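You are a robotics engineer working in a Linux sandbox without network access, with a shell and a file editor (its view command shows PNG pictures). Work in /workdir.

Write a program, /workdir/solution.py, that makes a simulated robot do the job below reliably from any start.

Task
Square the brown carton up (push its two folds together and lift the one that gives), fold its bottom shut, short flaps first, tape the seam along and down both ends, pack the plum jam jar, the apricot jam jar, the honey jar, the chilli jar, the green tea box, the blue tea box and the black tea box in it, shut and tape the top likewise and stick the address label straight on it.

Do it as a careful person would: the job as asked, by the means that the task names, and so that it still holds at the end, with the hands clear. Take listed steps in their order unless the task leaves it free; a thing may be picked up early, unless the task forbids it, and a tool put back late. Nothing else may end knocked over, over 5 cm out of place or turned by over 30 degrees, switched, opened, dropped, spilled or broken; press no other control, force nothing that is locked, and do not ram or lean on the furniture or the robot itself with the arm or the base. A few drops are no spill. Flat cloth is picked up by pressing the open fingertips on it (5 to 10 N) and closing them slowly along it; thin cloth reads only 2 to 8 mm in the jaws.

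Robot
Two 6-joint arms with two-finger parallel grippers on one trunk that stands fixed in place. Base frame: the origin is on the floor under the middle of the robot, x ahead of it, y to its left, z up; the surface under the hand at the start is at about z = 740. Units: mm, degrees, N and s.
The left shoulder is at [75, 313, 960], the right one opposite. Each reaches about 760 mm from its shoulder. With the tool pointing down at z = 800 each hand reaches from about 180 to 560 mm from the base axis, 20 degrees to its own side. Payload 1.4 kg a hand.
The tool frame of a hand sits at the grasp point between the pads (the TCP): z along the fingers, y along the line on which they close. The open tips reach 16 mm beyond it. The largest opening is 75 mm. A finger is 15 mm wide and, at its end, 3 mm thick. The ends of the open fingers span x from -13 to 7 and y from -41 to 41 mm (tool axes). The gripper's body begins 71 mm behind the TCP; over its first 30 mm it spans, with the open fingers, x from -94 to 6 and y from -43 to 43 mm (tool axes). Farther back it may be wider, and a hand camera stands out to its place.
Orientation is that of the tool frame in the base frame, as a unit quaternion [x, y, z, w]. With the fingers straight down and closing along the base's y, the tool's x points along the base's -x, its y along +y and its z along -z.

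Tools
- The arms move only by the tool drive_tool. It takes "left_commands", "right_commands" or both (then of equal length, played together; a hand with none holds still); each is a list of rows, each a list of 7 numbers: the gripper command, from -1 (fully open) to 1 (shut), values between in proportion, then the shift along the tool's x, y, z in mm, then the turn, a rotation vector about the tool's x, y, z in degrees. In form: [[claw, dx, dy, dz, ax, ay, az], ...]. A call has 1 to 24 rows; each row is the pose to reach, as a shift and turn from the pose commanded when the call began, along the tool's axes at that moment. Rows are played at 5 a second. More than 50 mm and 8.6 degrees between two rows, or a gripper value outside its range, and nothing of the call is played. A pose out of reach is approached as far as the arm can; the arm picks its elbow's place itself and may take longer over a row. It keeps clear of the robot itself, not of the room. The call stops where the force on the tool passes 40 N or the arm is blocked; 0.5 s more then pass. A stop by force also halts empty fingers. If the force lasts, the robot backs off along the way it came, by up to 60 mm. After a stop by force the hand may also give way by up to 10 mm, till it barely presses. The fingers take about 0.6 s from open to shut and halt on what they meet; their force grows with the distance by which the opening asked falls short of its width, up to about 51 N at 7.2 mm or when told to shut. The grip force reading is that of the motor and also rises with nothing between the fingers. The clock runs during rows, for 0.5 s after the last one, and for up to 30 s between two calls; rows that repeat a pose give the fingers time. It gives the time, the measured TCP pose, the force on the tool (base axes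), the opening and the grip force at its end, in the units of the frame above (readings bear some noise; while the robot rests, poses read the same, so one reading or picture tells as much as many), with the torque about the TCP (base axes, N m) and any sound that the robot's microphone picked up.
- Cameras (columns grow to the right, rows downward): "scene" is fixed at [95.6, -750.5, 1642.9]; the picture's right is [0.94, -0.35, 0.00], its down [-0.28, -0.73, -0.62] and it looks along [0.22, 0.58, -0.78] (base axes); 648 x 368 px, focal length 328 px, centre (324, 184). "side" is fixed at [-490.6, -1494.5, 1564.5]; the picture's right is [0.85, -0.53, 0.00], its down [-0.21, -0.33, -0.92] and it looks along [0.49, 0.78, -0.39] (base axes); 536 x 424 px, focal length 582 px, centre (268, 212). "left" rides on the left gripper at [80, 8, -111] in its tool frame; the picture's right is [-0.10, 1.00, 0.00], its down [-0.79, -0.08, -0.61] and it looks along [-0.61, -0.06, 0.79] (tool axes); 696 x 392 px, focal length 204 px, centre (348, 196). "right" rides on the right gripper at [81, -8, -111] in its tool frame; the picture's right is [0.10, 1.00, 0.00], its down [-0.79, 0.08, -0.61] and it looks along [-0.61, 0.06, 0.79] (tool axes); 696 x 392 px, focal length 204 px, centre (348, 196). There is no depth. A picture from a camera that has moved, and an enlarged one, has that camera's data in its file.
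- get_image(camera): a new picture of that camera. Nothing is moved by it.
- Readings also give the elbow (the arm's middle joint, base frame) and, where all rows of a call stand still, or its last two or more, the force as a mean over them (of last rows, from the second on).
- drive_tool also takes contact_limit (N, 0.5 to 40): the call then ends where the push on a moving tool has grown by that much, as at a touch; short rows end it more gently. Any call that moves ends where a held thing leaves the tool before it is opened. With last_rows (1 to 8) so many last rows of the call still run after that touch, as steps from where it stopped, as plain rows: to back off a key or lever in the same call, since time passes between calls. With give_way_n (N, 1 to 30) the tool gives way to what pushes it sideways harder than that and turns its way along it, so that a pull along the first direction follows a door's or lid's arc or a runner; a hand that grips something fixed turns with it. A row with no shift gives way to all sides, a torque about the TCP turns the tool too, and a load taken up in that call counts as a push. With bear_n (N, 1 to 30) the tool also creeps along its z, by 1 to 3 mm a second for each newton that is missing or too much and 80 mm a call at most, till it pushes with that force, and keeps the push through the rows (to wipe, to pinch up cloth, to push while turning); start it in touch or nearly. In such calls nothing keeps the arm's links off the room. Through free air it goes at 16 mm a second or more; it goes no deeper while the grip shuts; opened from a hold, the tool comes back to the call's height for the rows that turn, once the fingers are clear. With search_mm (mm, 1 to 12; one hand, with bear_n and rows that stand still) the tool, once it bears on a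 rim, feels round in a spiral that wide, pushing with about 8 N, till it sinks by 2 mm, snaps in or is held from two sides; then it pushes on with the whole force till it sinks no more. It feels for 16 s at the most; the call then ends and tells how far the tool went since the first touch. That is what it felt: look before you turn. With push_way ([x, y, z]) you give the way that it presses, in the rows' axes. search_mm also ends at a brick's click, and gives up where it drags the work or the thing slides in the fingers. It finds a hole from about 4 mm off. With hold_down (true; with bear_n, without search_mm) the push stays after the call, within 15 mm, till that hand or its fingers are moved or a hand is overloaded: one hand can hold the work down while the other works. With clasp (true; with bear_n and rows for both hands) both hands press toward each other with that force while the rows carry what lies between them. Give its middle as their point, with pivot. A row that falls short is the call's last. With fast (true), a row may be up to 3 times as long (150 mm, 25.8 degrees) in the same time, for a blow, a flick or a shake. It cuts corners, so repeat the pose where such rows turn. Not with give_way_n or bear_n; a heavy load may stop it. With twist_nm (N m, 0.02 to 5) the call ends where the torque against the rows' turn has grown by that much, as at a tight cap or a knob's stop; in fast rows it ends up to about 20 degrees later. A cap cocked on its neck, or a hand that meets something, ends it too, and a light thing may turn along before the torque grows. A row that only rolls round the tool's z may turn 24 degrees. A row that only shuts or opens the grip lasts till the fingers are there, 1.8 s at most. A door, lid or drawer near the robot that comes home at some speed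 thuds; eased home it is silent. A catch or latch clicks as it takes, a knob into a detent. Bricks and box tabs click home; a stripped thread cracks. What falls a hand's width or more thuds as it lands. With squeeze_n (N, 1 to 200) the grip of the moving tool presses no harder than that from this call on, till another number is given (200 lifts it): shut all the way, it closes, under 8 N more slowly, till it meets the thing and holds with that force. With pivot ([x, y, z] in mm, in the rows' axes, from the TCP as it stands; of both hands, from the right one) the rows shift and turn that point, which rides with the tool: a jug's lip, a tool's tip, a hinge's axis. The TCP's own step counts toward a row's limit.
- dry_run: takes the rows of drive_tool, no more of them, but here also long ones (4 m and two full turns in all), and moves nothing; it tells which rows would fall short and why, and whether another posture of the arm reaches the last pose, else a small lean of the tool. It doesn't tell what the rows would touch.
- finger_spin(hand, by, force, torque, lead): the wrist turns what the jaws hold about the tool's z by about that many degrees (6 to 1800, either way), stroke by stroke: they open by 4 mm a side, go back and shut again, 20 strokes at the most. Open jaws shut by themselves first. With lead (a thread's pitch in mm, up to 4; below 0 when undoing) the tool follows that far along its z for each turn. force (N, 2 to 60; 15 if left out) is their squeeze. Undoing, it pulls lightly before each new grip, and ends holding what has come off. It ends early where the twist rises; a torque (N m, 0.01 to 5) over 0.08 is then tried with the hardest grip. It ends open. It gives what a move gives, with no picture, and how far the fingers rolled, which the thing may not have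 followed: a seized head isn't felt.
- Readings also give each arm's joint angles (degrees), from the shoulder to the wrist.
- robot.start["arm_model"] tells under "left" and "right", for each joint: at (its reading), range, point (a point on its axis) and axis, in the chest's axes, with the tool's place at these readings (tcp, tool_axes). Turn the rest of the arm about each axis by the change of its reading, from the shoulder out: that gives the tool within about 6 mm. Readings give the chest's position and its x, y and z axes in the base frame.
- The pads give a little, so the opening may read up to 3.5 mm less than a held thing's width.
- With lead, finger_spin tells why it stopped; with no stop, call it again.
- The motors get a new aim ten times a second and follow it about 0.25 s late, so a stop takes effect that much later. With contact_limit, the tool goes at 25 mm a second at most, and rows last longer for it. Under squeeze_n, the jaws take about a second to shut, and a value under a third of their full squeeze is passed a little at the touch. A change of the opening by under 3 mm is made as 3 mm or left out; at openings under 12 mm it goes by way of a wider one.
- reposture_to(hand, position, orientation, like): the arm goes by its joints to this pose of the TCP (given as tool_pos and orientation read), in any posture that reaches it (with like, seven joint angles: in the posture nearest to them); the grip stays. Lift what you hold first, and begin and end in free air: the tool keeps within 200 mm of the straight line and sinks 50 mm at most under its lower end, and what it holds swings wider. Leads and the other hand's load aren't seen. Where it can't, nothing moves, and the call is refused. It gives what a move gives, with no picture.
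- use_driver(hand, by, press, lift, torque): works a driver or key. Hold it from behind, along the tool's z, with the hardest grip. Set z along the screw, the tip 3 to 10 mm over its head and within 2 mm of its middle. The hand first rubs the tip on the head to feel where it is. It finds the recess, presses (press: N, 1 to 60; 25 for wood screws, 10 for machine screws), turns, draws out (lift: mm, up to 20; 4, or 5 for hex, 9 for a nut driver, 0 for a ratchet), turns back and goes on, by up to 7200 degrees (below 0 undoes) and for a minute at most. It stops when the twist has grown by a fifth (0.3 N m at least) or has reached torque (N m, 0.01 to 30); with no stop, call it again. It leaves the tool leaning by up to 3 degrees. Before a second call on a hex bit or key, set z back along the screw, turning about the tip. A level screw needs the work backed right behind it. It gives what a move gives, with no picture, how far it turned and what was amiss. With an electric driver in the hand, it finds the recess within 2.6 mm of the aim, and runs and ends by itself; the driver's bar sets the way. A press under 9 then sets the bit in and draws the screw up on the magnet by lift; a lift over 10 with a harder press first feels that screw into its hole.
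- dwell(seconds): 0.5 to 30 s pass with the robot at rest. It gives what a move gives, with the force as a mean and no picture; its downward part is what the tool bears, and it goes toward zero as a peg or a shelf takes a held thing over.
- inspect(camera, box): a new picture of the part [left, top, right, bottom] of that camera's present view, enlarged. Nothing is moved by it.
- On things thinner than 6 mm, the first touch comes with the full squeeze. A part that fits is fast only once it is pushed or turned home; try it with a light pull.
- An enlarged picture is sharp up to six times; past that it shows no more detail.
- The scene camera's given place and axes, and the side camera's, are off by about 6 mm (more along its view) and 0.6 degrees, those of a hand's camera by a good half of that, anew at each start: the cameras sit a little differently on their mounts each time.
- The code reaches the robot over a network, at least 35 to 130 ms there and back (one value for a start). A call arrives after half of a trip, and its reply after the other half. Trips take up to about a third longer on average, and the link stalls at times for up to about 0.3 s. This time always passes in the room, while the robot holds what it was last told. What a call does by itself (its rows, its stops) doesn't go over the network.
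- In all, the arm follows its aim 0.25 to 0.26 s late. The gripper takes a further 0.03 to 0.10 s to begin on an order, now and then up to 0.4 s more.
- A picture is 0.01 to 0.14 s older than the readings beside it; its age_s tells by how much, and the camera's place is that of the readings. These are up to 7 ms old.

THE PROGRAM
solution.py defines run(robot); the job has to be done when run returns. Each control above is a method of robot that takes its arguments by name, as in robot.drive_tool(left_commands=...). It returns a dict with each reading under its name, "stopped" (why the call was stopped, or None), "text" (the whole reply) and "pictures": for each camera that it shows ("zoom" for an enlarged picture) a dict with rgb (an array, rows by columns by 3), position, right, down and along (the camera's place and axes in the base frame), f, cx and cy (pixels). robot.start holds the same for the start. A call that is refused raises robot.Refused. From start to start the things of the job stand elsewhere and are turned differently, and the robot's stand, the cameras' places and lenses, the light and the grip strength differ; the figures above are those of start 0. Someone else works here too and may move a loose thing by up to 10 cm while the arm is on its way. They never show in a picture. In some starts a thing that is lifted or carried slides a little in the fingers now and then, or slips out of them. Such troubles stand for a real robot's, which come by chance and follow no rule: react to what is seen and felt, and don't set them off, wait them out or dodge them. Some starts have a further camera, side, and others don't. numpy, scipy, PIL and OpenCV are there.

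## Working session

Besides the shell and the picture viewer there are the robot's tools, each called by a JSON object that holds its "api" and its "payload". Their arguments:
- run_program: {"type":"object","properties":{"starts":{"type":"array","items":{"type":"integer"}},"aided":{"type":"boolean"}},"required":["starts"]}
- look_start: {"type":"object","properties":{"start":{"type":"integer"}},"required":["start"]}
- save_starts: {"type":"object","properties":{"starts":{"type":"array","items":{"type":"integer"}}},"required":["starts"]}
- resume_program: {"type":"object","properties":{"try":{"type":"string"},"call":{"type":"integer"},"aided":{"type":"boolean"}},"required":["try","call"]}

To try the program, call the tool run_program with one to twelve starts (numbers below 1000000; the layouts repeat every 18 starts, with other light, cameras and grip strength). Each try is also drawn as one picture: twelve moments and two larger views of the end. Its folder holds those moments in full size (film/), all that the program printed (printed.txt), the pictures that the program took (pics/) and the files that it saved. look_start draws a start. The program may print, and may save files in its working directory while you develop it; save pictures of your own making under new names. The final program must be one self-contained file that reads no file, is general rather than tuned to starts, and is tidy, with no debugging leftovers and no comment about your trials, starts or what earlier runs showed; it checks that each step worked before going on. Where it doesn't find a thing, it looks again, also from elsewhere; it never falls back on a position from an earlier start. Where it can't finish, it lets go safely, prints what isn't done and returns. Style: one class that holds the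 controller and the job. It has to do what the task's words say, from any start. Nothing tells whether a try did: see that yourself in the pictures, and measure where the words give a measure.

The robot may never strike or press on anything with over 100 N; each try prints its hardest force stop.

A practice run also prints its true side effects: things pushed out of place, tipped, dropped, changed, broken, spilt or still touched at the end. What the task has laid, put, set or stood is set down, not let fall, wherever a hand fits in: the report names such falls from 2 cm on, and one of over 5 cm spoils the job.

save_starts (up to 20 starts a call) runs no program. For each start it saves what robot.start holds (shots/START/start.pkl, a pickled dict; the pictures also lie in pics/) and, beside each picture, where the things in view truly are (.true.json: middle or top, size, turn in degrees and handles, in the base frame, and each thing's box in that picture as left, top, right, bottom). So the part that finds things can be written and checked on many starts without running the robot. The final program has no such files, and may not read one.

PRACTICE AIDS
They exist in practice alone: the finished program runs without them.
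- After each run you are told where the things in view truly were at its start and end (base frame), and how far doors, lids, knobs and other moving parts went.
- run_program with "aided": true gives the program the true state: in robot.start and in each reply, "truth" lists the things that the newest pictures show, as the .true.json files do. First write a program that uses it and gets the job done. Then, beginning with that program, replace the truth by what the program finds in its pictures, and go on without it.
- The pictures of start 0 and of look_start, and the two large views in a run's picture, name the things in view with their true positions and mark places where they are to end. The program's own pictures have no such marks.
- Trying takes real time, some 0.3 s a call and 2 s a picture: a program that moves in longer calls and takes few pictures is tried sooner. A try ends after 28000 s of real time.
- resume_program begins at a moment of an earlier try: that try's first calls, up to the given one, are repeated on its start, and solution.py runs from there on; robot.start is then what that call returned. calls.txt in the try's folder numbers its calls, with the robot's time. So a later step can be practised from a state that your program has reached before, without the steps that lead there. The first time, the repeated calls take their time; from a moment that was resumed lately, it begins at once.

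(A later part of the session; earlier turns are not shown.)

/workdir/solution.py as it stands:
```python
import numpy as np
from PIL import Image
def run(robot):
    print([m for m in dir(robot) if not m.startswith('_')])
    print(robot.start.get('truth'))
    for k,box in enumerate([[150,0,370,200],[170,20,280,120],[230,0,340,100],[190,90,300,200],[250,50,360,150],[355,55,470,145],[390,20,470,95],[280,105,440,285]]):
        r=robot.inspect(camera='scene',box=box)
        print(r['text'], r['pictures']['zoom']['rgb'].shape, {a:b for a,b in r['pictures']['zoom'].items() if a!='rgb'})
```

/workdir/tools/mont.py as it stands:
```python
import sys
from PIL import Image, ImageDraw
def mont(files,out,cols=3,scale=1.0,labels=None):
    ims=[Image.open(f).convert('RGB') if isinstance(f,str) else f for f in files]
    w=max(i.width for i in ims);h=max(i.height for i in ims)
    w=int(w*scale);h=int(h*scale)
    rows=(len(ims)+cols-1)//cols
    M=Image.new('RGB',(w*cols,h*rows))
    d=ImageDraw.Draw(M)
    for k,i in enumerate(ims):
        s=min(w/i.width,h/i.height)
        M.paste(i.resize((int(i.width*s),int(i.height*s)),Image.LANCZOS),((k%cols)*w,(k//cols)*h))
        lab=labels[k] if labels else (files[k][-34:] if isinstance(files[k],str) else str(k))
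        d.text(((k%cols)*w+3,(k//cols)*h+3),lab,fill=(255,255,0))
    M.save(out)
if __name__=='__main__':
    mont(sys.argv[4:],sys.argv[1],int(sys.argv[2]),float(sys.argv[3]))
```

View /workdir/view/a.png

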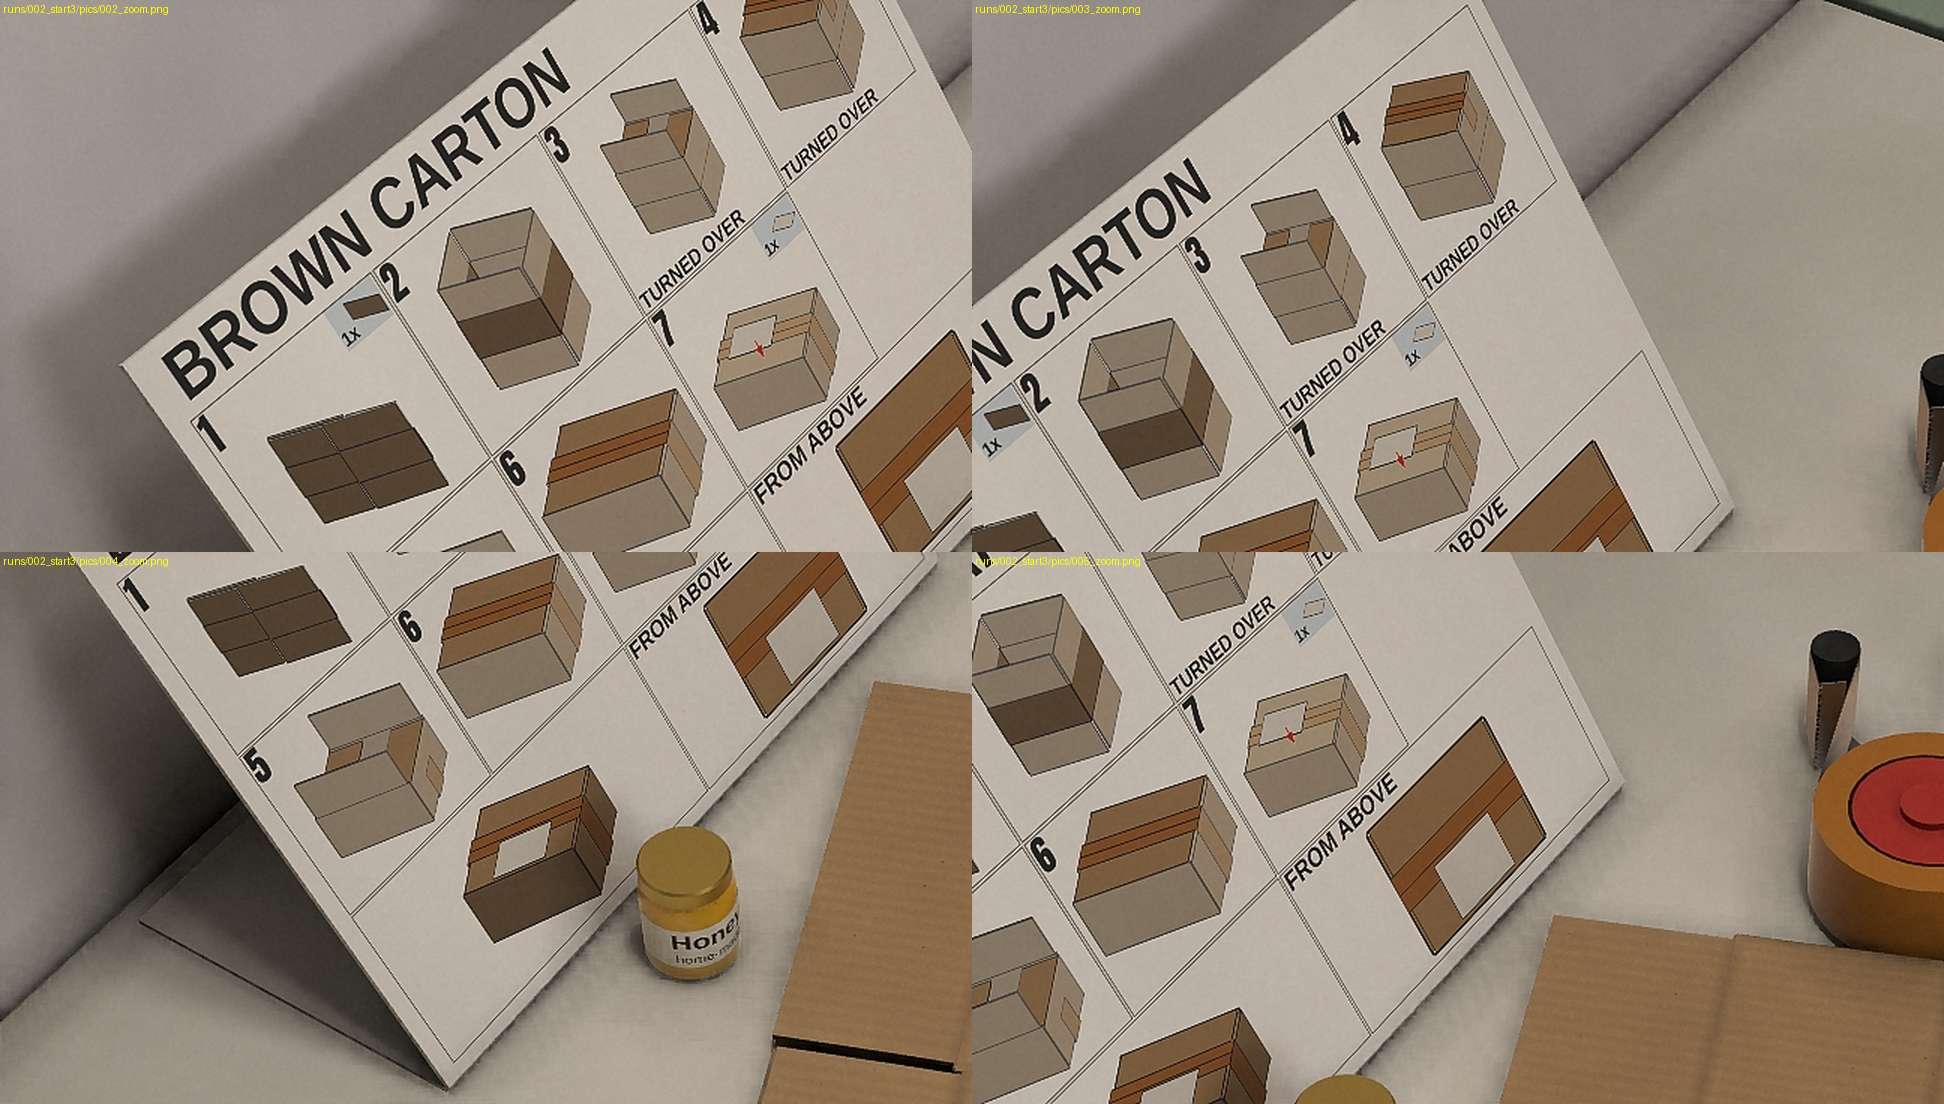

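View /workdir/view/b.png

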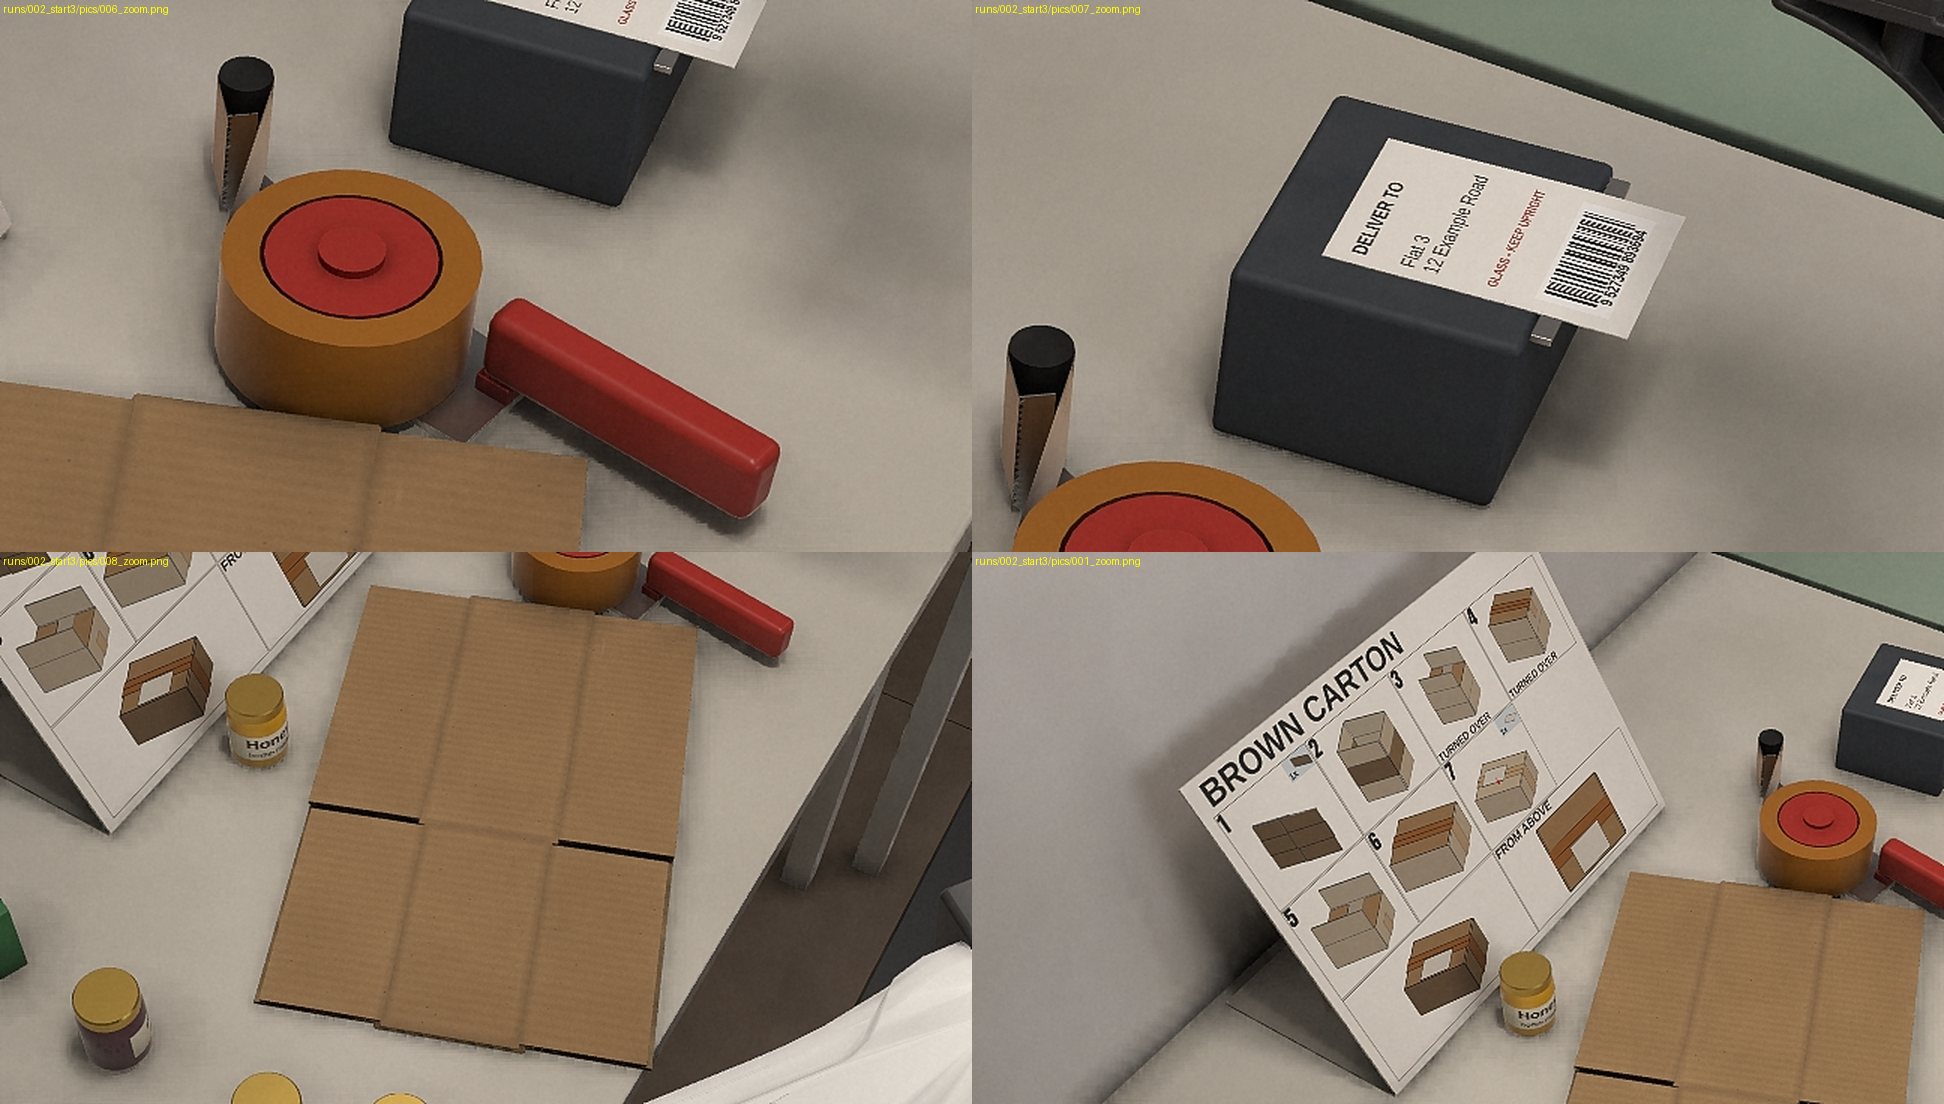

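```bash
cd /workdir; python3 -c "
import importlib
for m in 'numpy scipy cv2 PIL matplotlib mujoco torch sklearn numba'.split():
    try: print(m, importlib.import_module(m).__version__)
    except Exception as e: print(m,'no')
"; which gcc g++ cc
cat > tools/kin.py <<'E'
import numpy as np
from scipy.spatial.transform import Rotation as Ro
LO=np.array([-148,-88,2,-88,2,-118.]);HI=np.array([173,118,175,88,178,118.])
def fk(side,q):
    s=1 if side=='right' else -1
    base=np.array([60,-300.*s,960])
    q=np.radians(q)
    R=Ro.from_rotvec([0,0,s*q[0]]).as_matrix()
    sh=base+R@[20,0,0]
    ry=lambda a:Ro.from_rotvec([0,a,0]).as_matrix()
    R2=R@ry(q[1]); el=sh+R2@[0,0,264]
    R3=R2@ry(q[2]); wr=el+R3@[-60,0,245]
    R4=R3@ry(q[3]); W=wr+R4@[0,0,73.9]
    R5=R4@Ro.from_rotvec([s*(q[4]-np.pi/2),0,0]).as_matrix()
    R6=R5@Ro.from_rotvec([0,0,s*q[5]]).as_matrix()
    return W+R6@[43.9,0,166.3],R6,(sh,el,wr,W)
def ik(side,p,R):
    s=1 if side=='right' else -1
    base=np.array([60,-300.*s,960])
    W=p-R@[43.9,0,166.3]-base
    a=np.arctan2(W[1],W[0]); r=np.hypot(W[0],W[1])-20
    L=Ro.from_rotvec([0,0,-a]).as_matrix()@R
    z=L[:,2]
    b=-np.arcsin(np.clip(z[1],-1,1)); t=np.arctan2(z[0],z[2])%(2*np.pi)
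    M=(Ro.from_rotvec([0,t,0])*Ro.from_rotvec([b,0,0])).as_matrix().T@L
    c=np.arctan2(M[1,0],M[0,0])
    u,v=r-73.9*np.sin(t),W[2]-73.9*np.cos(t)
    d=np.hypot(u,v); l1,l2=264,np.hypot(60,245)
    ce=(d*d-l1*l1-l2*l2)/(2*l1*l2)
    e=np.arccos(np.clip(ce,-1,1))
    q2=np.arctan2(u,v)-np.arctan2(l2*np.sin(e),l1+l2*np.cos(e))
    q3=e+np.arctan2(60,245)
    q=np.degrees([s*a,q2,q3,t-q2-q3,np.pi/2+s*b,s*c])
    m=min((q-LO).min(),(HI-q).min(),(l1+l2-d))
    return q,m
if __name__=='__main__':
    import pickle
    for i in range(0,18,3):
        s=pickle.load(open(f'shots/{i}/start.pkl','rb'))
        for h in('left','right'):
            q=np.delete(s[h+'_joint angles'],2);p,R,_=fk(h,q)
            R0=Ro.from_quat(s[h+'_orientation']).as_matrix()
            print(np.round(p-s[h+'_tool_pos'],1),np.round(Ro.from_matrix(R@R0.T).as_rotvec(degrees=True),1),np.round(ik(h,np.array(s[h+'_tool_pos']),R0)[0]-q,1))
E
python3 tools/kin.py
```

```text
numpy 2.3.5
scipy 1.16.1
cv2 4.12.0
PIL 12.3.0
matplotlib no
mujoco 3.10.0
torch no
sklearn no
numba no
[-0.   0.  -0.1] [-0.1 -0.   0. ] [ 0.1 -0.   0.  -0.   0.1  0. ]
[0.3 0.  0.2] [ 0.  -0.1 -0. ] [ 0.  0.  0.  0. -0.  0.]
[ 0.5 -0.4  0.1] [-0.  -0.1 -0.1] [-0.1  0.   0.  -0.   0.1 -0. ]
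[-0.  -0.2  0.3] [-0.1 -0.1 -0. ] [ 0.   0.1  0.  -0.  -0.  -0. ]
[ 0.2 -0.   0.2] [0. 0. 0.] [-0.  -0.1  0.1 -0.1 -0.  -0. ]
[-0.   0.   0.5] [ 0.1 -0.   0.1] [ 0.   0.   0.1 -0.1  0.1  0.1]
[0.2 0.3 0.1] [0.1 0.1 0. ] [ 0.  -0.1  0.2 -0.1 -0.1 -0. ]
[0.1 0.2 0.3] [-0. -0. -0.] [-0.  -0.   0.1 -0.1 -0.  -0. ]
[0.2 0.2 0. ] [ 0. -0.  0.] [ 0. -0.  0.  0. -0. -0.]
[ 0.1 -0.1 -0.3] [-0.   0.   0.1] [ 0.  -0.  -0.   0.   0.   0.1]
[-0.1 -0.1 -0.2] [ 0. -0.  0.] [-0.   0.  -0.1  0.1 -0.  -0. ]
[ 0.2 -0.3  0.2] [-0.  -0.  -0.1] [ 0.   0.  -0.  -0.  -0.  -0.1]which: no gcc in (/usr/local/sbin:/usr/local/bin:/usr/sbin:/usr/bin:/sbin:/bin)
which: no g++ in (/usr/local/sbin:/usr/local/bin:/usr/sbin:/usr/bin:/sbin:/bin)
which: no cc in (/usr/local/sbin:/usr/local/bin:/usr/sbin:/usr/bin:/sbin:/bin)
```

```bash
cd /workdir; cat > tools/lib.py <<'E'
import numpy as np, cv2, pickle
from scipy.spatial.transform import Rotation as Ro
from PIL import Image
np.set_printoptions(precision=1,suppress=True,linewidth=200)
A=lambda *a:np.array(a[0] if len(a)==1 else a,float)
def unit(v): v=np.asarray(v,float); return v/np.linalg.norm(v)
def rot(axis,deg): return Ro.from_rotvec(unit(axis)*np.radians(deg)).as_matrix()
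X,Y,Z=np.eye(3)
def frame(z,x):
    z=unit(z); x=unit(np.asarray(x,float)-z*(z@x)); return np.column_stack([x,np.cross(z,x),z])
DOWN=frame(-Z,-X)
def rv(R): return Ro.from_matrix(R).as_rotvec(degrees=True)
H=('left','right')
class Dev:
    def __init__(s,robot,cmd=None,grip=None):
        s.robot=robot; s.r=robot.start; s.n=0
        s.cmd={h:s.pose(h) for h in H}
        s.grip=grip or {h:(-1. if s.r[h+'_gripper_width']>70 else 1.) for h in H}
        s.truth={}; s.take(s.r)
    def take(s,r):
        if 'left_tool_pos' in r: s.r=r
        for t in r.get('truth') or []: s.truth[t['name']]=t
        return r
    def pose(s,h): return A(s.r[h+'_tool_pos']),Ro.from_quat(s.r[h+'_orientation']).as_matrix()
    def show(s,tag='',hs=H):
        for h in hs:
            p,R=s.pose(h);c,C=s.cmd[h]
            print(f"[{s.n}] {tag} t={s.r['time']:.0f} {h[0]} p={p} err={p-c} rot={rv(R@C.T)} F={A(s.r[h+'_wrist_force'])} w={s.r[h+'_gripper_width']} g={s.r[h+'_grip_force']} q={np.delete(s.r[h+'_joint angles'],2).round()}",s.r['stopped'] or '')
    def go(s,left=None,right=None,step=30,turn=7,hold=0,quiet=False,**kw):
        """left/right: list of waypoints (p,R[,grip]); equal length if both"""
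        W={h:w for h,w in (('left',left),('right',right)) if w is not None}
        W={h:([w] if isinstance(w,tuple) else w) for h,w in W.items()}
        rows={h:[] for h in W}; cur={h:(*s.cmd[h],s.grip[h]) for h in W}
        for k in range(len(next(iter(W.values())))):
            nxt={}
            for h in W:
                w=W[h][k]; nxt[h]=(cur[h][0] if w[0] is None else A(w[0]),cur[h][1] if w[1] is None else w[1],w[2] if len(w)>2 else cur[h][2])
            n=max(1,*[int(np.ceil(max(np.linalg.norm(nxt[h][0]-cur[h][0])/step,np.linalg.norm(rv(cur[h][1].T@nxt[h][1]))/turn)-1e-6)) for h in W])
            for h in W:
                d=Ro.from_matrix(cur[h][1].T@nxt[h][1]).as_rotvec()
                for i in range(1,n+1):
                    rows[h].append((cur[h][0]+(nxt[h][0]-cur[h][0])*i/n,cur[h][1]@Ro.from_rotvec(d*i/n).as_matrix(),nxt[h][2]))
            cur=nxt
        for h in W: rows[h]+=[rows[h][-1]]*hold
        N=len(next(iter(rows.values())))
        for a in range(0,N,24):
            arg={}
            for h in W:
                p0,R0=s.cmd[h]
                arg[h+'_commands']=[[float(g),*map(float,R0.T@(p-p0)),*map(float,rv(R0.T@R))] for p,R,g in rows[h][a:a+24]]
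            s.n+=1
            r=s.take(s.robot.drive_tool(**arg,**kw))
            for h in W:
                p,R,g=rows[h][min(a+24,N)-1]; s.grip[h]=g
                s.cmd[h]=s.pose(h) if r['stopped'] else (p,R)
            if r['stopped']: break
        if not quiet: s.show('go',list(W))
        return r
    def pic(s,cam,box=None):
        s.n+=1
        r=s.robot.get_image(camera=cam) if box is None else s.robot.inspect(camera=cam,box=[int(b) for b in box])
        s.take(r); return r['pictures'][cam if box is None else 'zoom']
    def zoom(s,cam,P,size=400):
        c=s.cams[cam] if hasattr(s,'cams') else s.robot.start['pictures'][cam]
        u=project(c,P); w=size*c['f']/((A(P)-c['position'])@c['along'])/2
        Hh,Ww=(368,648) if cam=='scene' else (424,536)
        return s.pic(cam,[max(0,u[0]-w),max(0,u[1]-w*.6),min(Ww,u[0]+w),min(Hh,u[1]+w*.6)])
    def parts(s,key='carton'):
        for n,t in s.truth.items():
            if key in n: print('   ',n,t.get('centre',t.get('top')),t.get('now',''),t.get('yaw',''),t.get('tilt',''))
def project(c,P):
    d=np.asarray(P,float)-c['position']; z=d@c['along']
    return np.stack([c['cx']+c['f']*(d@c['right'])/z,c['cy']+c['f']*(d@c['down'])/z],-1)
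E
cat > tools/mk.sh <<'E'
#!/bin/bash
cd /workdir; cat tools/lib.py > solution.py; sed -n '/^LO=/,/^if __name__/p' tools/kin.py | grep -v __name__ >> solution.py; cat >> solution.py
E
chmod +x tools/mk.sh; tools/mk.sh <<'E'
def run(robot):
    d=Dev(robot)
    r=d.go(right=(A(380,-300,950),DOWN)); print(r['text']); print(r.keys())
    d.pic('right')
    r=d.go(right=(A(420,-280,860),DOWN)); d.pic('right')
    r=d.go(right=(A(520,-280,860),frame([.3,0,-1],-X))); d.pic('right'); d.pic('right',[200,0,500,200])
    r=d.go(right=(A(540,-350,880),frame([.5,0.5,-1],[-1,-1,0]))); d.pic('right'); 
    r=d.go(right=(A(560,-200,880),frame([.5,-0.5,-1],[-1,1,0]))); d.pic('right'); 
    r=d.go(right=(A(400,-200,880),DOWN))
    r=d.go(right=(A(400,-100,780),DOWN,1),hold=3)
    r=d.go(right=(A(400,-100,730),DOWN),step=5,contact_limit=5); print(r['text'])
    r=d.go(right=(None,None),hold=3); print(r['text'])
    r=d.go(right=(d.cmd['right'][0]+50*Z,None),hold=3); print(r['text'])
    r=d.pic('scene')
    print(robot.dry_run(right_commands=[[0,-300,0,0,0,0,0]]))
E
```

```text
(no output)
```

{"api": "run_program", "payload": {"starts": [3], "aided": true}}

```text
start 3: the program ran to its end; ended at 20 s after 18 calls; force stops 0; side effects: none; picture: runs/003_start3/film.png
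truly, at the start (base frame, mm): brown carton middle [433.0, 60.0, 742.0], turned -69.0 degrees; plum jam jar middle [577.0, 293.0, 771.0], turned -9.0 degrees; brown carton inside top [391.0, 44.0, 828.0], turned -69.0 degrees; apricot jam jar middle [367.0, 268.0, 771.0], turned -163.0 degrees; honey jar middle [648.0, 29.0, 771.0], turned -112.0 degrees; chilli jar middle [445.0, 300.0, 771.0], turned 47.0 degrees; green tea box middle [702.0, 288.0, 774.0], turned 160.0 degrees; blue tea box middle [409.0, 435.0, 774.0], turned -131.0 degrees; black tea box middle [600.0, 420.0, 774.0], turned -43.0 degrees; address label middle [502.0, -470.0, 815.0], turned -82.0 degrees; label feeder middle [528.0, -467.0, 777.0], turned -82.0 degrees; red tape gun middle [495.0, -274.0, 769.0], turned -10.0 degrees; brown carton right bottom flap middle [424.0, -163.0, 745.0], turned to -0.0 degrees (shut 90.0, open 0.0); brown carton back bottom flap middle [408.0, -132.0, 752.0], turned to 0.0 degrees (shut 90.0, open 0.0); yellow t-shirt middle [468.0, 693.0, 777.0], its own corners (two of the hem, then the upper outer ends) [[473.0, 614.0, 746.0], [465.0, 686.0, 746.0], [567.0, 742.0, 746.0], [391.0, 638.0, 746.0]], the middle of its top edge [491.0, 777.0, 750.0], 21% lying open; washing basket middle [478.0, 690.0, 780.0], turned 0.0 degrees
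truly, at the end (base frame, mm): brown carton middle [433.0, 61.0, 742.0], turned -69.0 degrees; plum jam jar middle [577.0, 293.0, 771.0], turned -9.0 degrees; brown carton inside top [392.0, 44.0, 828.0], turned -69.0 degrees; apricot jam jar middle [367.0, 268.0, 771.0], turned -163.0 degrees; honey jar middle [648.0, 29.0, 771.0], turned -112.0 degrees; chilli jar middle [445.0, 300.0, 771.0], turned 47.0 degrees; green tea box middle [702.0, 288.0, 774.0], turned 160.0 degrees; blue tea box middle [409.0, 435.0, 774.0], turned -131.0 degrees; black tea box middle [600.0, 420.0, 774.0], turned -43.0 degrees; address label middle [502.0, -470.0, 815.0], turned -82.0 degrees; brown carton back bottom flap middle [408.0, -132.0, 751.0], turned to 0.4 degrees (shut 90.0, open 0.0); brown carton right bottom flap middle [424.0, -163.0, 745.0], turned to -0.0 degrees (shut 90.0, open 0.0); brown carton back wall middle [495.0, -98.0, 752.0], turned to 178.0 degrees (shut 90.0, open 0.0); brown carton front bottom flap middle [346.0, 26.0, 742.0], turned to 0.0 degrees (shut 90.0, open 0.0); brown carton left bottom flap middle [336.0, 61.0, 749.0], turned to 0.0 degrees (shut 90.0, open 0.0); brown carton back top flap middle [582.0, -63.0, 752.0], turned to 0.0 degrees (shut 90.0, open 0.0)
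truly, parts that move: brown carton right bottom flap turns from 90 (shut) to 0 (open) degrees: -0 at the start, -0 to -0 on the way, -0 at the end; brown carton back bottom flap turns from 90 (shut) to 0 (open) degrees: 0 at the start, 0 to 0.4 on the way, 0.4 at the end; brown carton back wall turns from 90 (shut) to 0 (open) degrees: 178 at the start, 178 to 178 on the way, 178 at the end; brown carton back top flap turns from 90 (shut) to 0 (open) degrees: 0 at the start, 0 to 0 on the way, 0 at the end; brown carton right top flap turns from 90 (shut) to 0 (open) degrees: -0 at the start, -0 to -0 on the way, -0 at the end; brown carton front bottom flap turns from 90 (shut) to 0 (open) degrees: 0 at the start, 0 to 0 on the way, 0 at the end; brown carton left bottom flap turns from 90 (shut) to 0 (open) degrees: 0 at the start, 0 to 0 on the way, 0 at the end
yaw': -9.0, 'tilt': 0, 'foot_top_z': [740.0, 802.0]}, {'name': 'brown carton inside', 'top': [392.0, 44.0, 828.0], 'size': [228.0, 158.0], 'yaw': -69.0}, {'name': 'apricot jam jar', 'centre': [367.0, 268.0, 771.0], 'size': [46.0, 46.0, 62.0], 'yaw': -163.0, 'tilt': 0, 'foot_top_z': [740.0, 802.0]}, {'name': 'honey jar', 'centre': [648.0, 29.0, 771.0], 'size': [46.0, 46.0, 62.0], 'yaw': -112.0, 'tilt': 0, 'foot_top_z': [740.0, 802.0]}, {'name': 'chilli jar', 'centre': [445.0, 300.0, 771.0], 'size': [46.0, 46.0, 62.0], 'yaw': 47.0, 'tilt': 0, 'foot_top_z': [740.0, 802.0]}, {'name': 'green tea box', 'centre': [702.0, 288.0, 774.0], 'size': [52.0, 40.0, 68.0], 'yaw': 160.0, 'tilt': 0, 'foot_top_z': [740.0, 808.0]}, {'name': 'blue tea box', 'centre': [409.0, 435.0, 774.0], 'size': [52.0, 40.0, 68.0], 'yaw': -131.0, 'tilt': 0, 'foot_top_z': [740.0, 808.0]}, {'name': 'black tea box', 'centre': [600.0, 420.0, 774.0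], 'size': [52.0, 40.0, 68.0], 'yaw': -43.0, 'tilt': 0, 'foot_top_z': [740.0, 808.0]}, {'name': 'address label', 'centre': [502.0, -470.0, 815.0], 'size': [76.0, 114.0, 0.0], 'yaw': -82.0, 'tilt': 0, 'foot_top_z': [814.0, 816.0]}, {'name': 'brown carton back bottom flap', 'centre': [408.0, -132.0, 751.0], 'handles': [[389.0, -181.0, 751.0]], 'moves': 'turns', 'axis': [0.36, -0.93, 0.0], 'pivot': [448.0, -116.0, 752.0], 'now': 0.4, 'shut_open': [90.0, 0.0]}, {'name': 'brown carton right bottom flap', 'centre': [424.0, -163.0, 745.0], 'handles': [[382.0, -150.0, 744.0]], 'moves': 'turns', 'axis': [-0.36, 0.93, -0.03], 'pivot': [464.0, -147.0, 745.0], 'now': -0.0, 'shut_open': [90.0, 0.0]}, {'name': 'brown carton back wall', 'centre': [495.0, -98.0, 752.0], 'moves': 'turns', 'axis': [-0.93, -0.36, 0.0], 'pivot': [539.0, -209.0, 750.0], 'now': 178.0, 'shut_open': [90.0, 0.0]}, {'name': 'brown carton front bottom flap', 'centre': [346.0, 26.0, 742.0], 'handles': [[299.0, 50.0, 742.0]], 'moves': 'turns', 'axis': [-0.36, 0.93, 0.0], 'pivot': [386.0, 42.0, 742.0], 'now': 0.0, 'shut_open': [90.0, 0.0]}, {'name': 'brown carton left bottom flap', 'centre': [336.0, 61.0, 749.0], 'handles': [[314.0, 22.0, 750.0]], 'moves': 'turns', 'axis': [0.36, -0.93, 0.03], 'pivot': [377.0, 76.0, 749.0], 'now': 0.0, 'shut_open': [90.0, 0.0]}, {'name': 'brown carton back top flap', 'centre': [582.0, -63.0, 752.0], 'handles': [[615.0, -51.0, 752.0]], 'moves': 'turns', 'axis': [-0.36, 0.93, 0.0], 'pivot': [542.0, -79.0, 752.0], 'now': 0.0, 'shut_open': [90.0, 0.0]}], 'pictures': {}}
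```

```bash
cd /workdir; cut -c1-330 runs/003_start3/printed.txt | grep -v "^left\|chest" | head -70; cat runs/003_start3/calls.txt | tr '\n' ';'; python3 tools/mont.py view/a.png 3 0.95 $(ls runs/003_start3/pics/*.png | grep -v /000_)
```

```text
[1] go t=2 r p=[ 375.1 -302.1  950.5] err=[-4.9 -2.1  0.5] rot=[-0.3  0.3  0.8] F=[-2.1  0.5 -0.2] w=75.0 g=0.0 q=[-0. 20. 88. 73. 90. -1.] 
time: 1.6
right_tool_pos: [375.1, -302.1, 950.5]
right_orientation: [-0.007, 1.0, -0.003, -0.003]
right_wrist_force: [-2.1, 0.5, -0.2]
right_moment: [-0.03, 0.02, 0.03]
right_gripper_width: 75.0
right_grip_force: 0.0
right_joint angles: [-0.1, 19.8, 0.0, 88.1, 72.6, 90.3, -0.9]
right_elbow: [169.0, -300.1, 1208.0]
right joints allow a turn about the tool's z of: [120.0, -120.0]
dict_keys(['stopped', 'text', 'time', 'left_tool_pos', 'left_orientation', 'left_wrist_force', 'left_moment', 'left_gripper_width', 'left_grip_force', 'left_joint angles', 'left_elbow', 'right_tool_pos', 'right_orientation', 'right_wrist_force', 'right_moment', 'right_gripper_width', 'right_grip_force', 'right_joint angles', 'ri
[3] go t=3 r p=[ 418.7 -281.7  866. ] err=[-1.3 -1.7  6. ] rot=[-0.2 -0.2  0.3] F=[-0.4 -0.7  0.3] w=75.0 g=0.1 q=[ 3. 32. 89. 58. 90.  2.] 
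[5] go t=4 r p=[ 513.1 -279.2  864.1] err=[-6.9  0.8  4.1] rot=[0.3 0.7 0. ] F=[-2.4  0.2 -0.7] w=75.0 g=0.0 q=[ 2. 38. 79. 47. 90.  2.] 
[8] go t=6 r p=[ 536.6 -352.3  872.2] err=[-3.4 -2.3 -7.8] rot=[-0.9  1.5 -2.4] F=[-1.4  0.8 -1.1] w=75.0 g=0.0 q=[-12.  36.  83.  40.  63. -49.] 
[10] go t=10 r p=[ 563.6 -197.7  887.6] err=[3.6 2.3 7.6] rot=[ 1.1 -1.3  2.4] F=[-3.9 -1.4  0.2] w=75.0 g=0.0 q=[ 17.  43.  69.  47. 119.  55.] 
[12] go t=12 r p=[ 403.  -199.6  871.5] err=[ 3.   0.4 -8.5] rot=[-1.1 -0.1 -1.1] F=[ 2.9  1.1 -2. ] w=75.0 g=0.1 q=[15. 32. 89. 60. 91. 16.] 
[13] go t=14 r p=[ 396.  -105.3  783. ] err=[-4.  -5.3  3. ] rot=[-0.5  0.1  0.3] F=[-3.2 -1.3  0.6] w=0.0 g=38.8 q=[27. 45. 87. 48. 90. 27.] 
[14] go t=16 r p=[ 399.8 -103.8  768.2] err=[0. 0. 0.] rot=[0. 0. 0.] F=[ 0.9 -0.3  2.8] w=0.0 g=38.4 q=[27. 48. 87. 45. 90. 27.] stopped in row 8 (right hand): the force on the tool changed by as much as was asked; the commanded pose now lies on the row's line, as far along as the tool got
time: 16.4
right_tool_pos: [399.8, -103.8, 768.2]
right_orientation: [-0.003, 1.0, -0.004, 0.002]
right_wrist_force: [0.9, -0.3, 2.8]
right_moment: [-0.05, -0.04, -0.01]
right_gripper_width: 0.0
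right_grip_force: 38.4
right_joint angles: [27.3, 47.5, 0.0, 87.2, 45.3, 90.5, 26.9]
right_elbow: [250.9, -202.0, 1139.0]
right joints allow a turn about the tool's z of: [90.0, -150.0]
stopped in row 8 (right hand): the force on the tool changed by as much as was asked; the commanded pose now lies on the row's line, as far along as the tool got
[15] go t=18 r p=[ 399.8 -103.8  768.3] err=[0.  0.  0.1] rot=[0. 0. 0.] F=[-0.2 -0.7  1.2] w=0.0 g=38.5 q=[27. 47. 87. 45. 90. 27.] 
time: 17.8
right_tool_pos: [399.8, -103.8, 768.3]
right_orientation: [-0.003, 1.0, -0.004, 0.002]
right_wrist_force: [-0.2, -0.7, 1.2]
right_mean force: [-0.04, -0.12, 1.9]
right_moment: [-0.01, -0.01, 0.01]
right_gripper_width: 0.0
right_grip_force: 38.5
right_joint angles: [27.3, 47.4, 0.0, 87.2, 45.3, 90.5, 26.9]
right_elbow: [250.9, -202.0, 1139.0]
right joints allow a turn about the tool's z of: [90.0, -150.0]
[16] go t=19 r p=[ 396.  -106.5  808.9] err=[-3.8 -2.7 -9.3] rot=[-0.6  1.3 -0. ] F=[-0.4 -0.1 -1.1] w=0.0 g=38.4 q=[27. 44. 84. 53. 90. 27.] 
time: 19.4
right_tool_pos: [396.0, -106.5, 808.9]
right_orientation: [-0.003, 1.0, -0.009, -0.009]
right_wrist_force: [-0.4, -0.1, -1.1]
right_mean force: [-0.28, -0.35, -1.01]
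right_moment: [-0.03, -0.02, -0.01]
right_gripper_width: 0.0
right_grip_force: 38.4
right_joint angles: [27.2, 43.5, 0.0, 84.4, 53.4, 90.5, 26.9]
right_elbow: [239.1, -208.0, 1151.0]
right joints allow a turn about the tool's z of: [90.0, -150.0]
{'stopped': None, 'text': 'right hand would fall short: row 1 (row 1: joint 4 at its end (1 is at the shoulder); short by 194.0 mm and 0.0 degrees; no clear posture reaches the last pose from here)', 'right hand would fall short': 'row 1 (row 1: joint 4 at its end (1 is at the shoulder); short by 194.0 mm and 0.0 degrees; no cle
1 1.6 s drive_tool;2 1.6 s get_image;3 3.0 s drive_tool;4 3.0 s get_image;5 4.4 s drive_tool;6 4.5 s get_image;7 4.5 s inspect;8 6.5 s drive_tool;9 6.6 s get_image;10 9.8 s drive_tool;11 9.8 s get_image;12 12.2 s drive_tool;13 14.3 s drive_tool;14 16.4 s drive_tool;15 17.8 s drive_tool;16 19.4 s drive_tool;17 19.4 s get_image;18 19.5 s dry_run;
```

View /workdir/view/a.png

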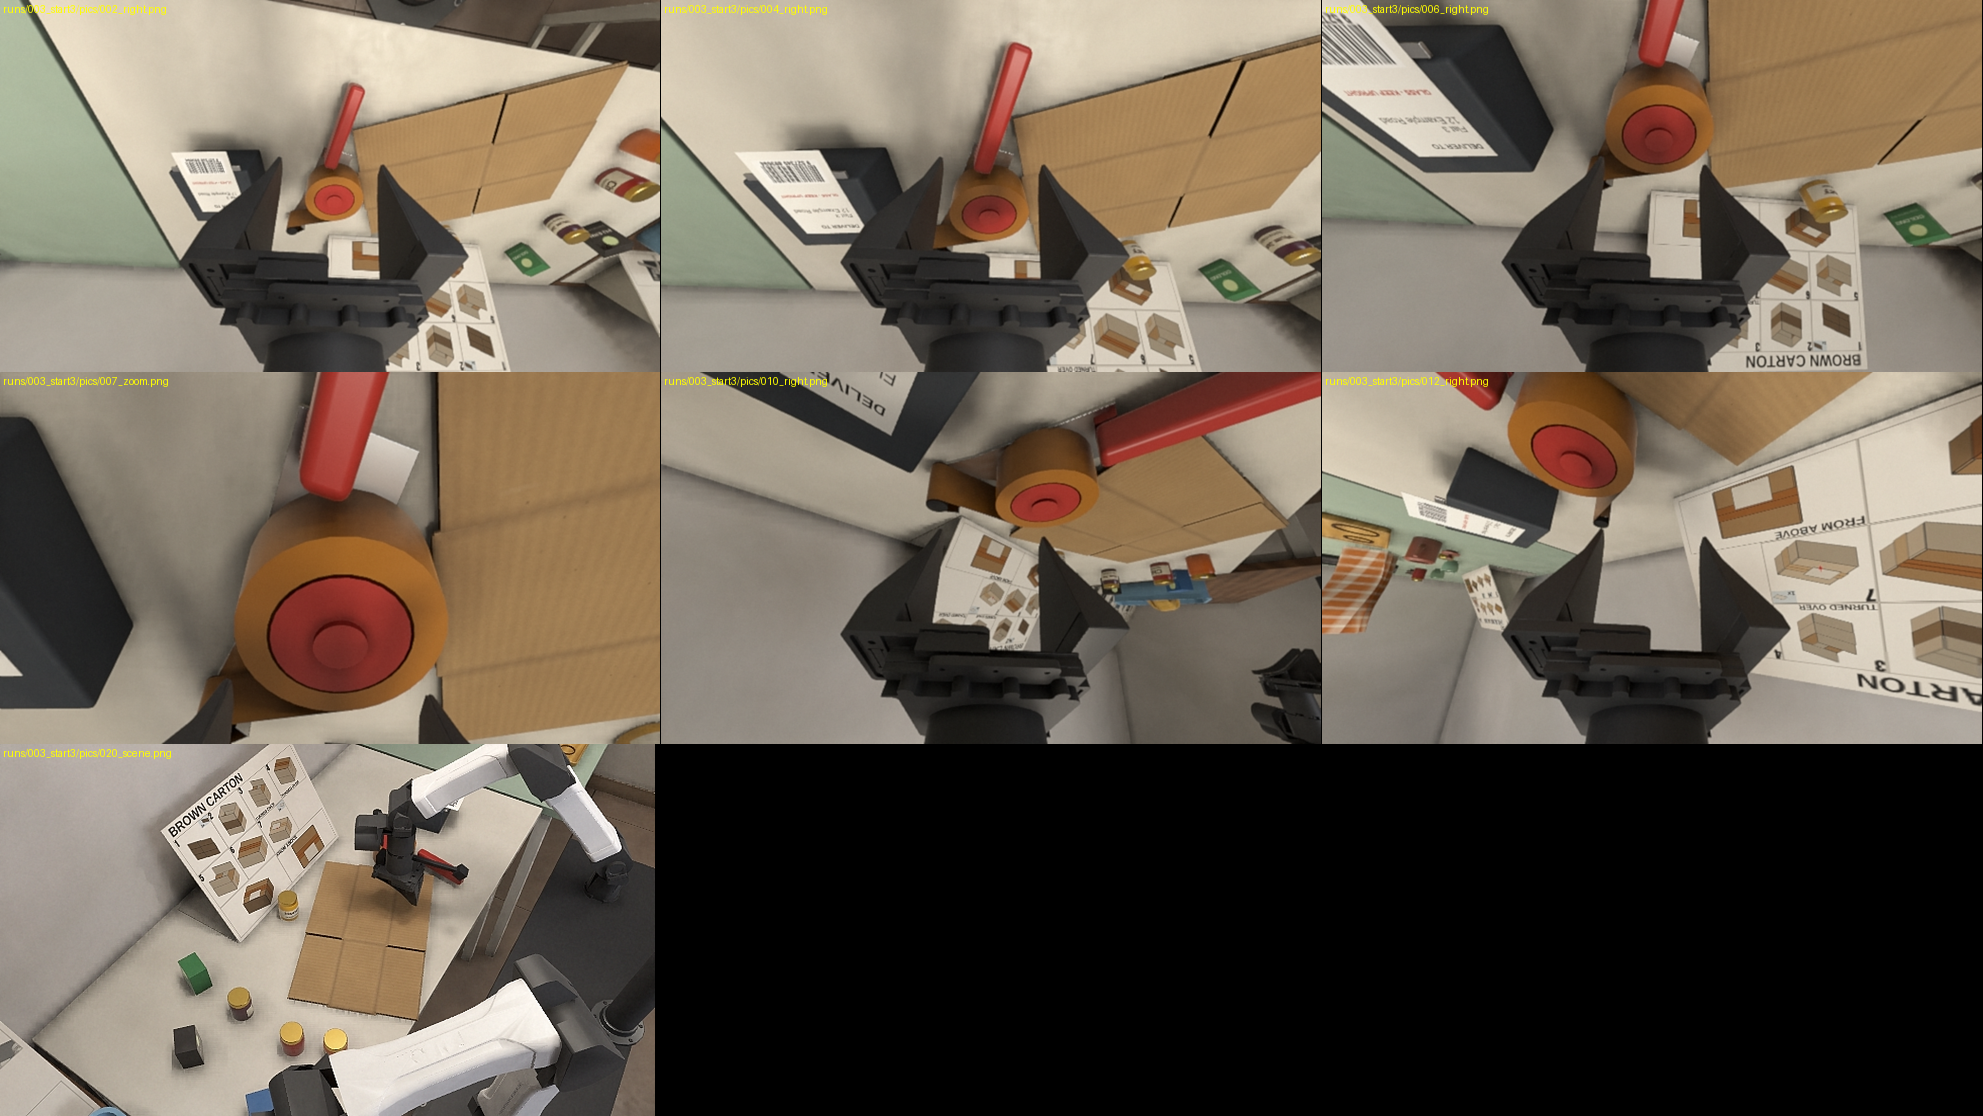

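```bash
cd /workdir; tools/mk.sh <<'E'
def run(robot):
    d=Dev(robot)
    L=A(d.truth['address label']['centre'])
    a=np.radians(d.truth['brown carton inside']['yaw']+90)
    C=A(d.truth['brown carton inside']['top']); ex=A(np.cos(a),np.sin(a),0); ey=np.cross(Z,ex)
    G=C+80*ex-340*ey; G[2]=770
    for cam in('scene','side'):
        d.zoom(cam,G,450); d.zoom(cam,G+110*ex-20*ey,200)
    d.parts('gun'); d.parts('feeder')
    print(' '*2500)
E
```

```text
(no output)
```

{"api": "run_program", "payload": {"starts": [12,7], "aided": true}}

```text
start 12: the program ran to its end; ended at 0 s after 4 calls; force stops 0; side effects: none; picture: runs/004_start12/film.png
truly, at the start (base frame, mm): brown carton middle [376.0, 16.0, 742.0], turned -85.0 degrees; plum jam jar middle [199.0, 187.0, 771.0], turned -71.0 degrees; brown carton inside top [332.0, 12.0, 828.0], turned -85.0 degrees; apricot jam jar middle [191.0, 31.0, 771.0], turned 66.0 degrees; honey jar middle [370.0, 303.0, 771.0], turned 33.0 degrees; chilli jar middle [470.0, 205.0, 771.0], turned -46.0 degrees; green tea box middle [375.0, 422.0, 774.0], turned -20.0 degrees; blue tea box middle [248.0, 299.0, 774.0], turned 145.0 degrees; black tea box middle [298.0, 209.0, 774.0], turned -153.0 degrees; address label middle [369.0, -512.0, 815.0], turned -110.0 degrees; brown carton front bottom flap middle [283.0, 8.0, 742.0], turned to 0.0 degrees (shut 90.0, open 0.0); brown carton left bottom flap middle [284.0, 44.0, 749.0], turned to 0.0 degrees (shut 90.0, open 0.0); brown carton back bottom flap middle [296.0, -161.0, 752.0], turned to 0.0 degrees (shut 90.0, open 0.0); brown carton left wall middle [373.0, 51.0, 749.0], turned to 2.0 degrees (shut 90.0, open 0.0); brown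 carton back wall middle [390.0, -153.0, 752.0], turned to 178.0 degrees (shut 90.0, open 0.0); brown carton right bottom flap middle [303.0, -196.0, 745.0], turned to -0.0 degrees (shut 90.0, open 0.0)
truly, at the end (base frame, mm): brown carton middle [376.0, 16.0, 742.0], turned -85.0 degrees; plum jam jar middle [199.0, 187.0, 771.0], turned -71.0 degrees; brown carton inside top [332.0, 12.0, 828.0], turned -85.0 degrees; apricot jam jar middle [191.0, 31.0, 771.0], turned 66.0 degrees; honey jar middle [370.0, 303.0, 771.0], turned 33.0 degrees; chilli jar middle [470.0, 205.0, 771.0], turned -46.0 degrees; green tea box middle [375.0, 422.0, 774.0], turned -20.0 degrees; blue tea box middle [248.0, 299.0, 774.0], turned 145.0 degrees; black tea box middle [298.0, 209.0, 774.0], turned -153.0 degrees; address label middle [369.0, -512.0, 815.0], turned -110.0 degrees; brown carton front bottom flap middle [283.0, 8.0, 742.0], turned to 0.0 degrees (shut 90.0, open 0.0); brown carton left bottom flap middle [284.0, 44.0, 749.0], turned to 0.0 degrees (shut 90.0, open 0.0); brown carton back bottom flap middle [296.0, -161.0, 752.0], turned to 0.0 degrees (shut 90.0, open 0.0); brown carton left wall middle [373.0, 51.0, 749.0], turned to 2.0 degrees (shut 90.0, open 0.0); brown carton back wall middle [390.0, -153.0, 752.0], turned to 178.0 degrees (shut 90.0, open 0.0); brown carton right bottom flap middle [303.0, -196.0, 745.0], turned to -0.0 degrees (shut 90.0, open 0.0)
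truly, parts that move: brown carton front bottom flap turns from 90 (shut) to 0 (open) degrees: 0 at the start, 0 to 0 on the way, 0 at the end; brown carton left bottom flap turns from 90 (shut) to 0 (open) degrees: 0 at the start, 0 to 0 on the way, 0 at the end; brown carton back bottom flap turns from 90 (shut) to 0 (open) degrees: 0 at the start, 0 to 0 on the way, 0 at the end; brown carton left wall turns from 90 (shut) to 0 (open) degrees: 2 at the start, 2 to 2 on the way, 2 at the end; brown carton back wall turns from 90 (shut) to 0 (open) degrees: 178 at the start, 178 to 178 on the way, 178 at the end; brown carton right bottom flap turns from 90 (shut) to 0 (open) degrees: -0 at the start, -0 to -0 on the way, -0 at the end

start 7: the program ran to its end; ended at 0 s after 4 calls; force stops 0; side effects: none; picture: runs/004_start7/film.png
truly, at the start (base frame, mm): brown carton middle [406.0, 73.0, 742.0], turned -84.0 degrees; plum jam jar middle [402.0, 344.0, 771.0], turned 80.0 degrees; brown carton inside top [361.0, 69.0, 828.0], turned -84.0 degrees; apricot jam jar middle [382.0, 265.0, 771.0], turned 22.0 degrees; honey jar middle [503.0, 375.0, 771.0], turned 83.0 degrees; chilli jar middle [545.0, 247.0, 771.0], turned 113.0 degrees; green tea box middle [468.0, 256.0, 774.0], turned 6.0 degrees; blue tea box middle [669.0, 217.0, 774.0], turned -124.0 degrees; black tea box middle [648.0, 313.0, 774.0], turned 52.0 degrees; address label middle [443.0, -494.0, 815.0], turned -55.0 degrees; brown carton front bottom flap middle [312.0, 64.0, 742.0], turned to 0.0 degrees (shut 90.0, open 0.0); brown carton left bottom flap middle [313.0, 100.0, 749.0], turned to 0.0 degrees (shut 90.0, open 0.0); brown carton back bottom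 flap middle [329.0, -105.0, 752.0], turned to 0.0 degrees (shut 90.0, open 0.0); brown carton right bottom flap middle [336.0, -139.0, 745.0], turned to -0.0 degrees (shut 90.0, open 0.0); brown carton left wall middle [402.0, 108.0, 749.0], turned to 2.0 degrees (shut 90.0, open 0.0); brown carton back wall middle [422.0, -96.0, 752.0], turned to 178.0 degrees (shut 90.0, open 0.0)
truly, at the end (base frame, mm): brown carton middle [406.0, 73.0, 742.0], turned -84.0 degrees; plum jam jar middle [402.0, 344.0, 771.0], turned 80.0 degrees; brown carton inside top [361.0, 69.0, 828.0], turned -84.0 degrees; apricot jam jar middle [382.0, 265.0, 771.0], turned 22.0 degrees; honey jar middle [503.0, 375.0, 771.0], turned 83.0 degrees; chilli jar middle [545.0, 247.0, 771.0], turned 113.0 degrees; green tea box middle [468.0, 256.0, 774.0], turned 6.0 degrees; blue tea box middle [669.0, 217.0, 774.0], turned -124.0 degrees; black tea box middle [648.0, 313.0, 774.0], turned 52.0 degrees; address label middle [443.0, -494.0, 815.0], turned -55.0 degrees; brown carton front bottom flap middle [312.0, 64.0, 742.0], turned to 0.0 degrees (shut 90.0, open 0.0); brown carton left bottom flap middle [313.0, 100.0, 749.0], turned to 0.0 degrees (shut 90.0, open 0.0); brown carton back bottom flap middle [329.0, -105.0, 752.0], turned to 0.0 degrees (shut 90.0, open 0.0); brown carton right bottom flap middle [336.0, -139.0, 745.0], turned to -0.0 degrees (shut 90.0, open 0.0); brown carton left wall middle [402.0, 108.0, 749.0], turned to 2.0 degrees (shut 90.0, open 0.0); brown carton back wall middle [422.0, -96.0, 752.0], turned to 178.0 degrees (shut 90.0, open 0.0)
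truly, parts that move: brown carton front bottom flap turns from 90 (shut) to 0 (open) degrees: 0 at the start, 0 to 0 on the way, 0 at the end; brown carton left bottom flap turns from 90 (shut) to 0 (open) degrees: 0 at the start, 0 to 0 on the way, 0 at the end; brown carton back bottom flap turns from 90 (shut) to 0 (open) degrees: 0 at the start, 0 to 0 on the way, 0 at the end; brown carton right bottom flap turns from 90 (shut) to 0 (open) degrees: -0 at the start, -0 to -0 on the way, -0 at the end; brown carton left wall turns from 90 (shut) to 0 (open) degrees: 2 at the start, 2 to 2 on the way, 2 at the end; brown carton back wall turns from 90 (shut) to 0 (open) degrees: 178 at the start, 178 to 178 on the way, 178 at the end
```

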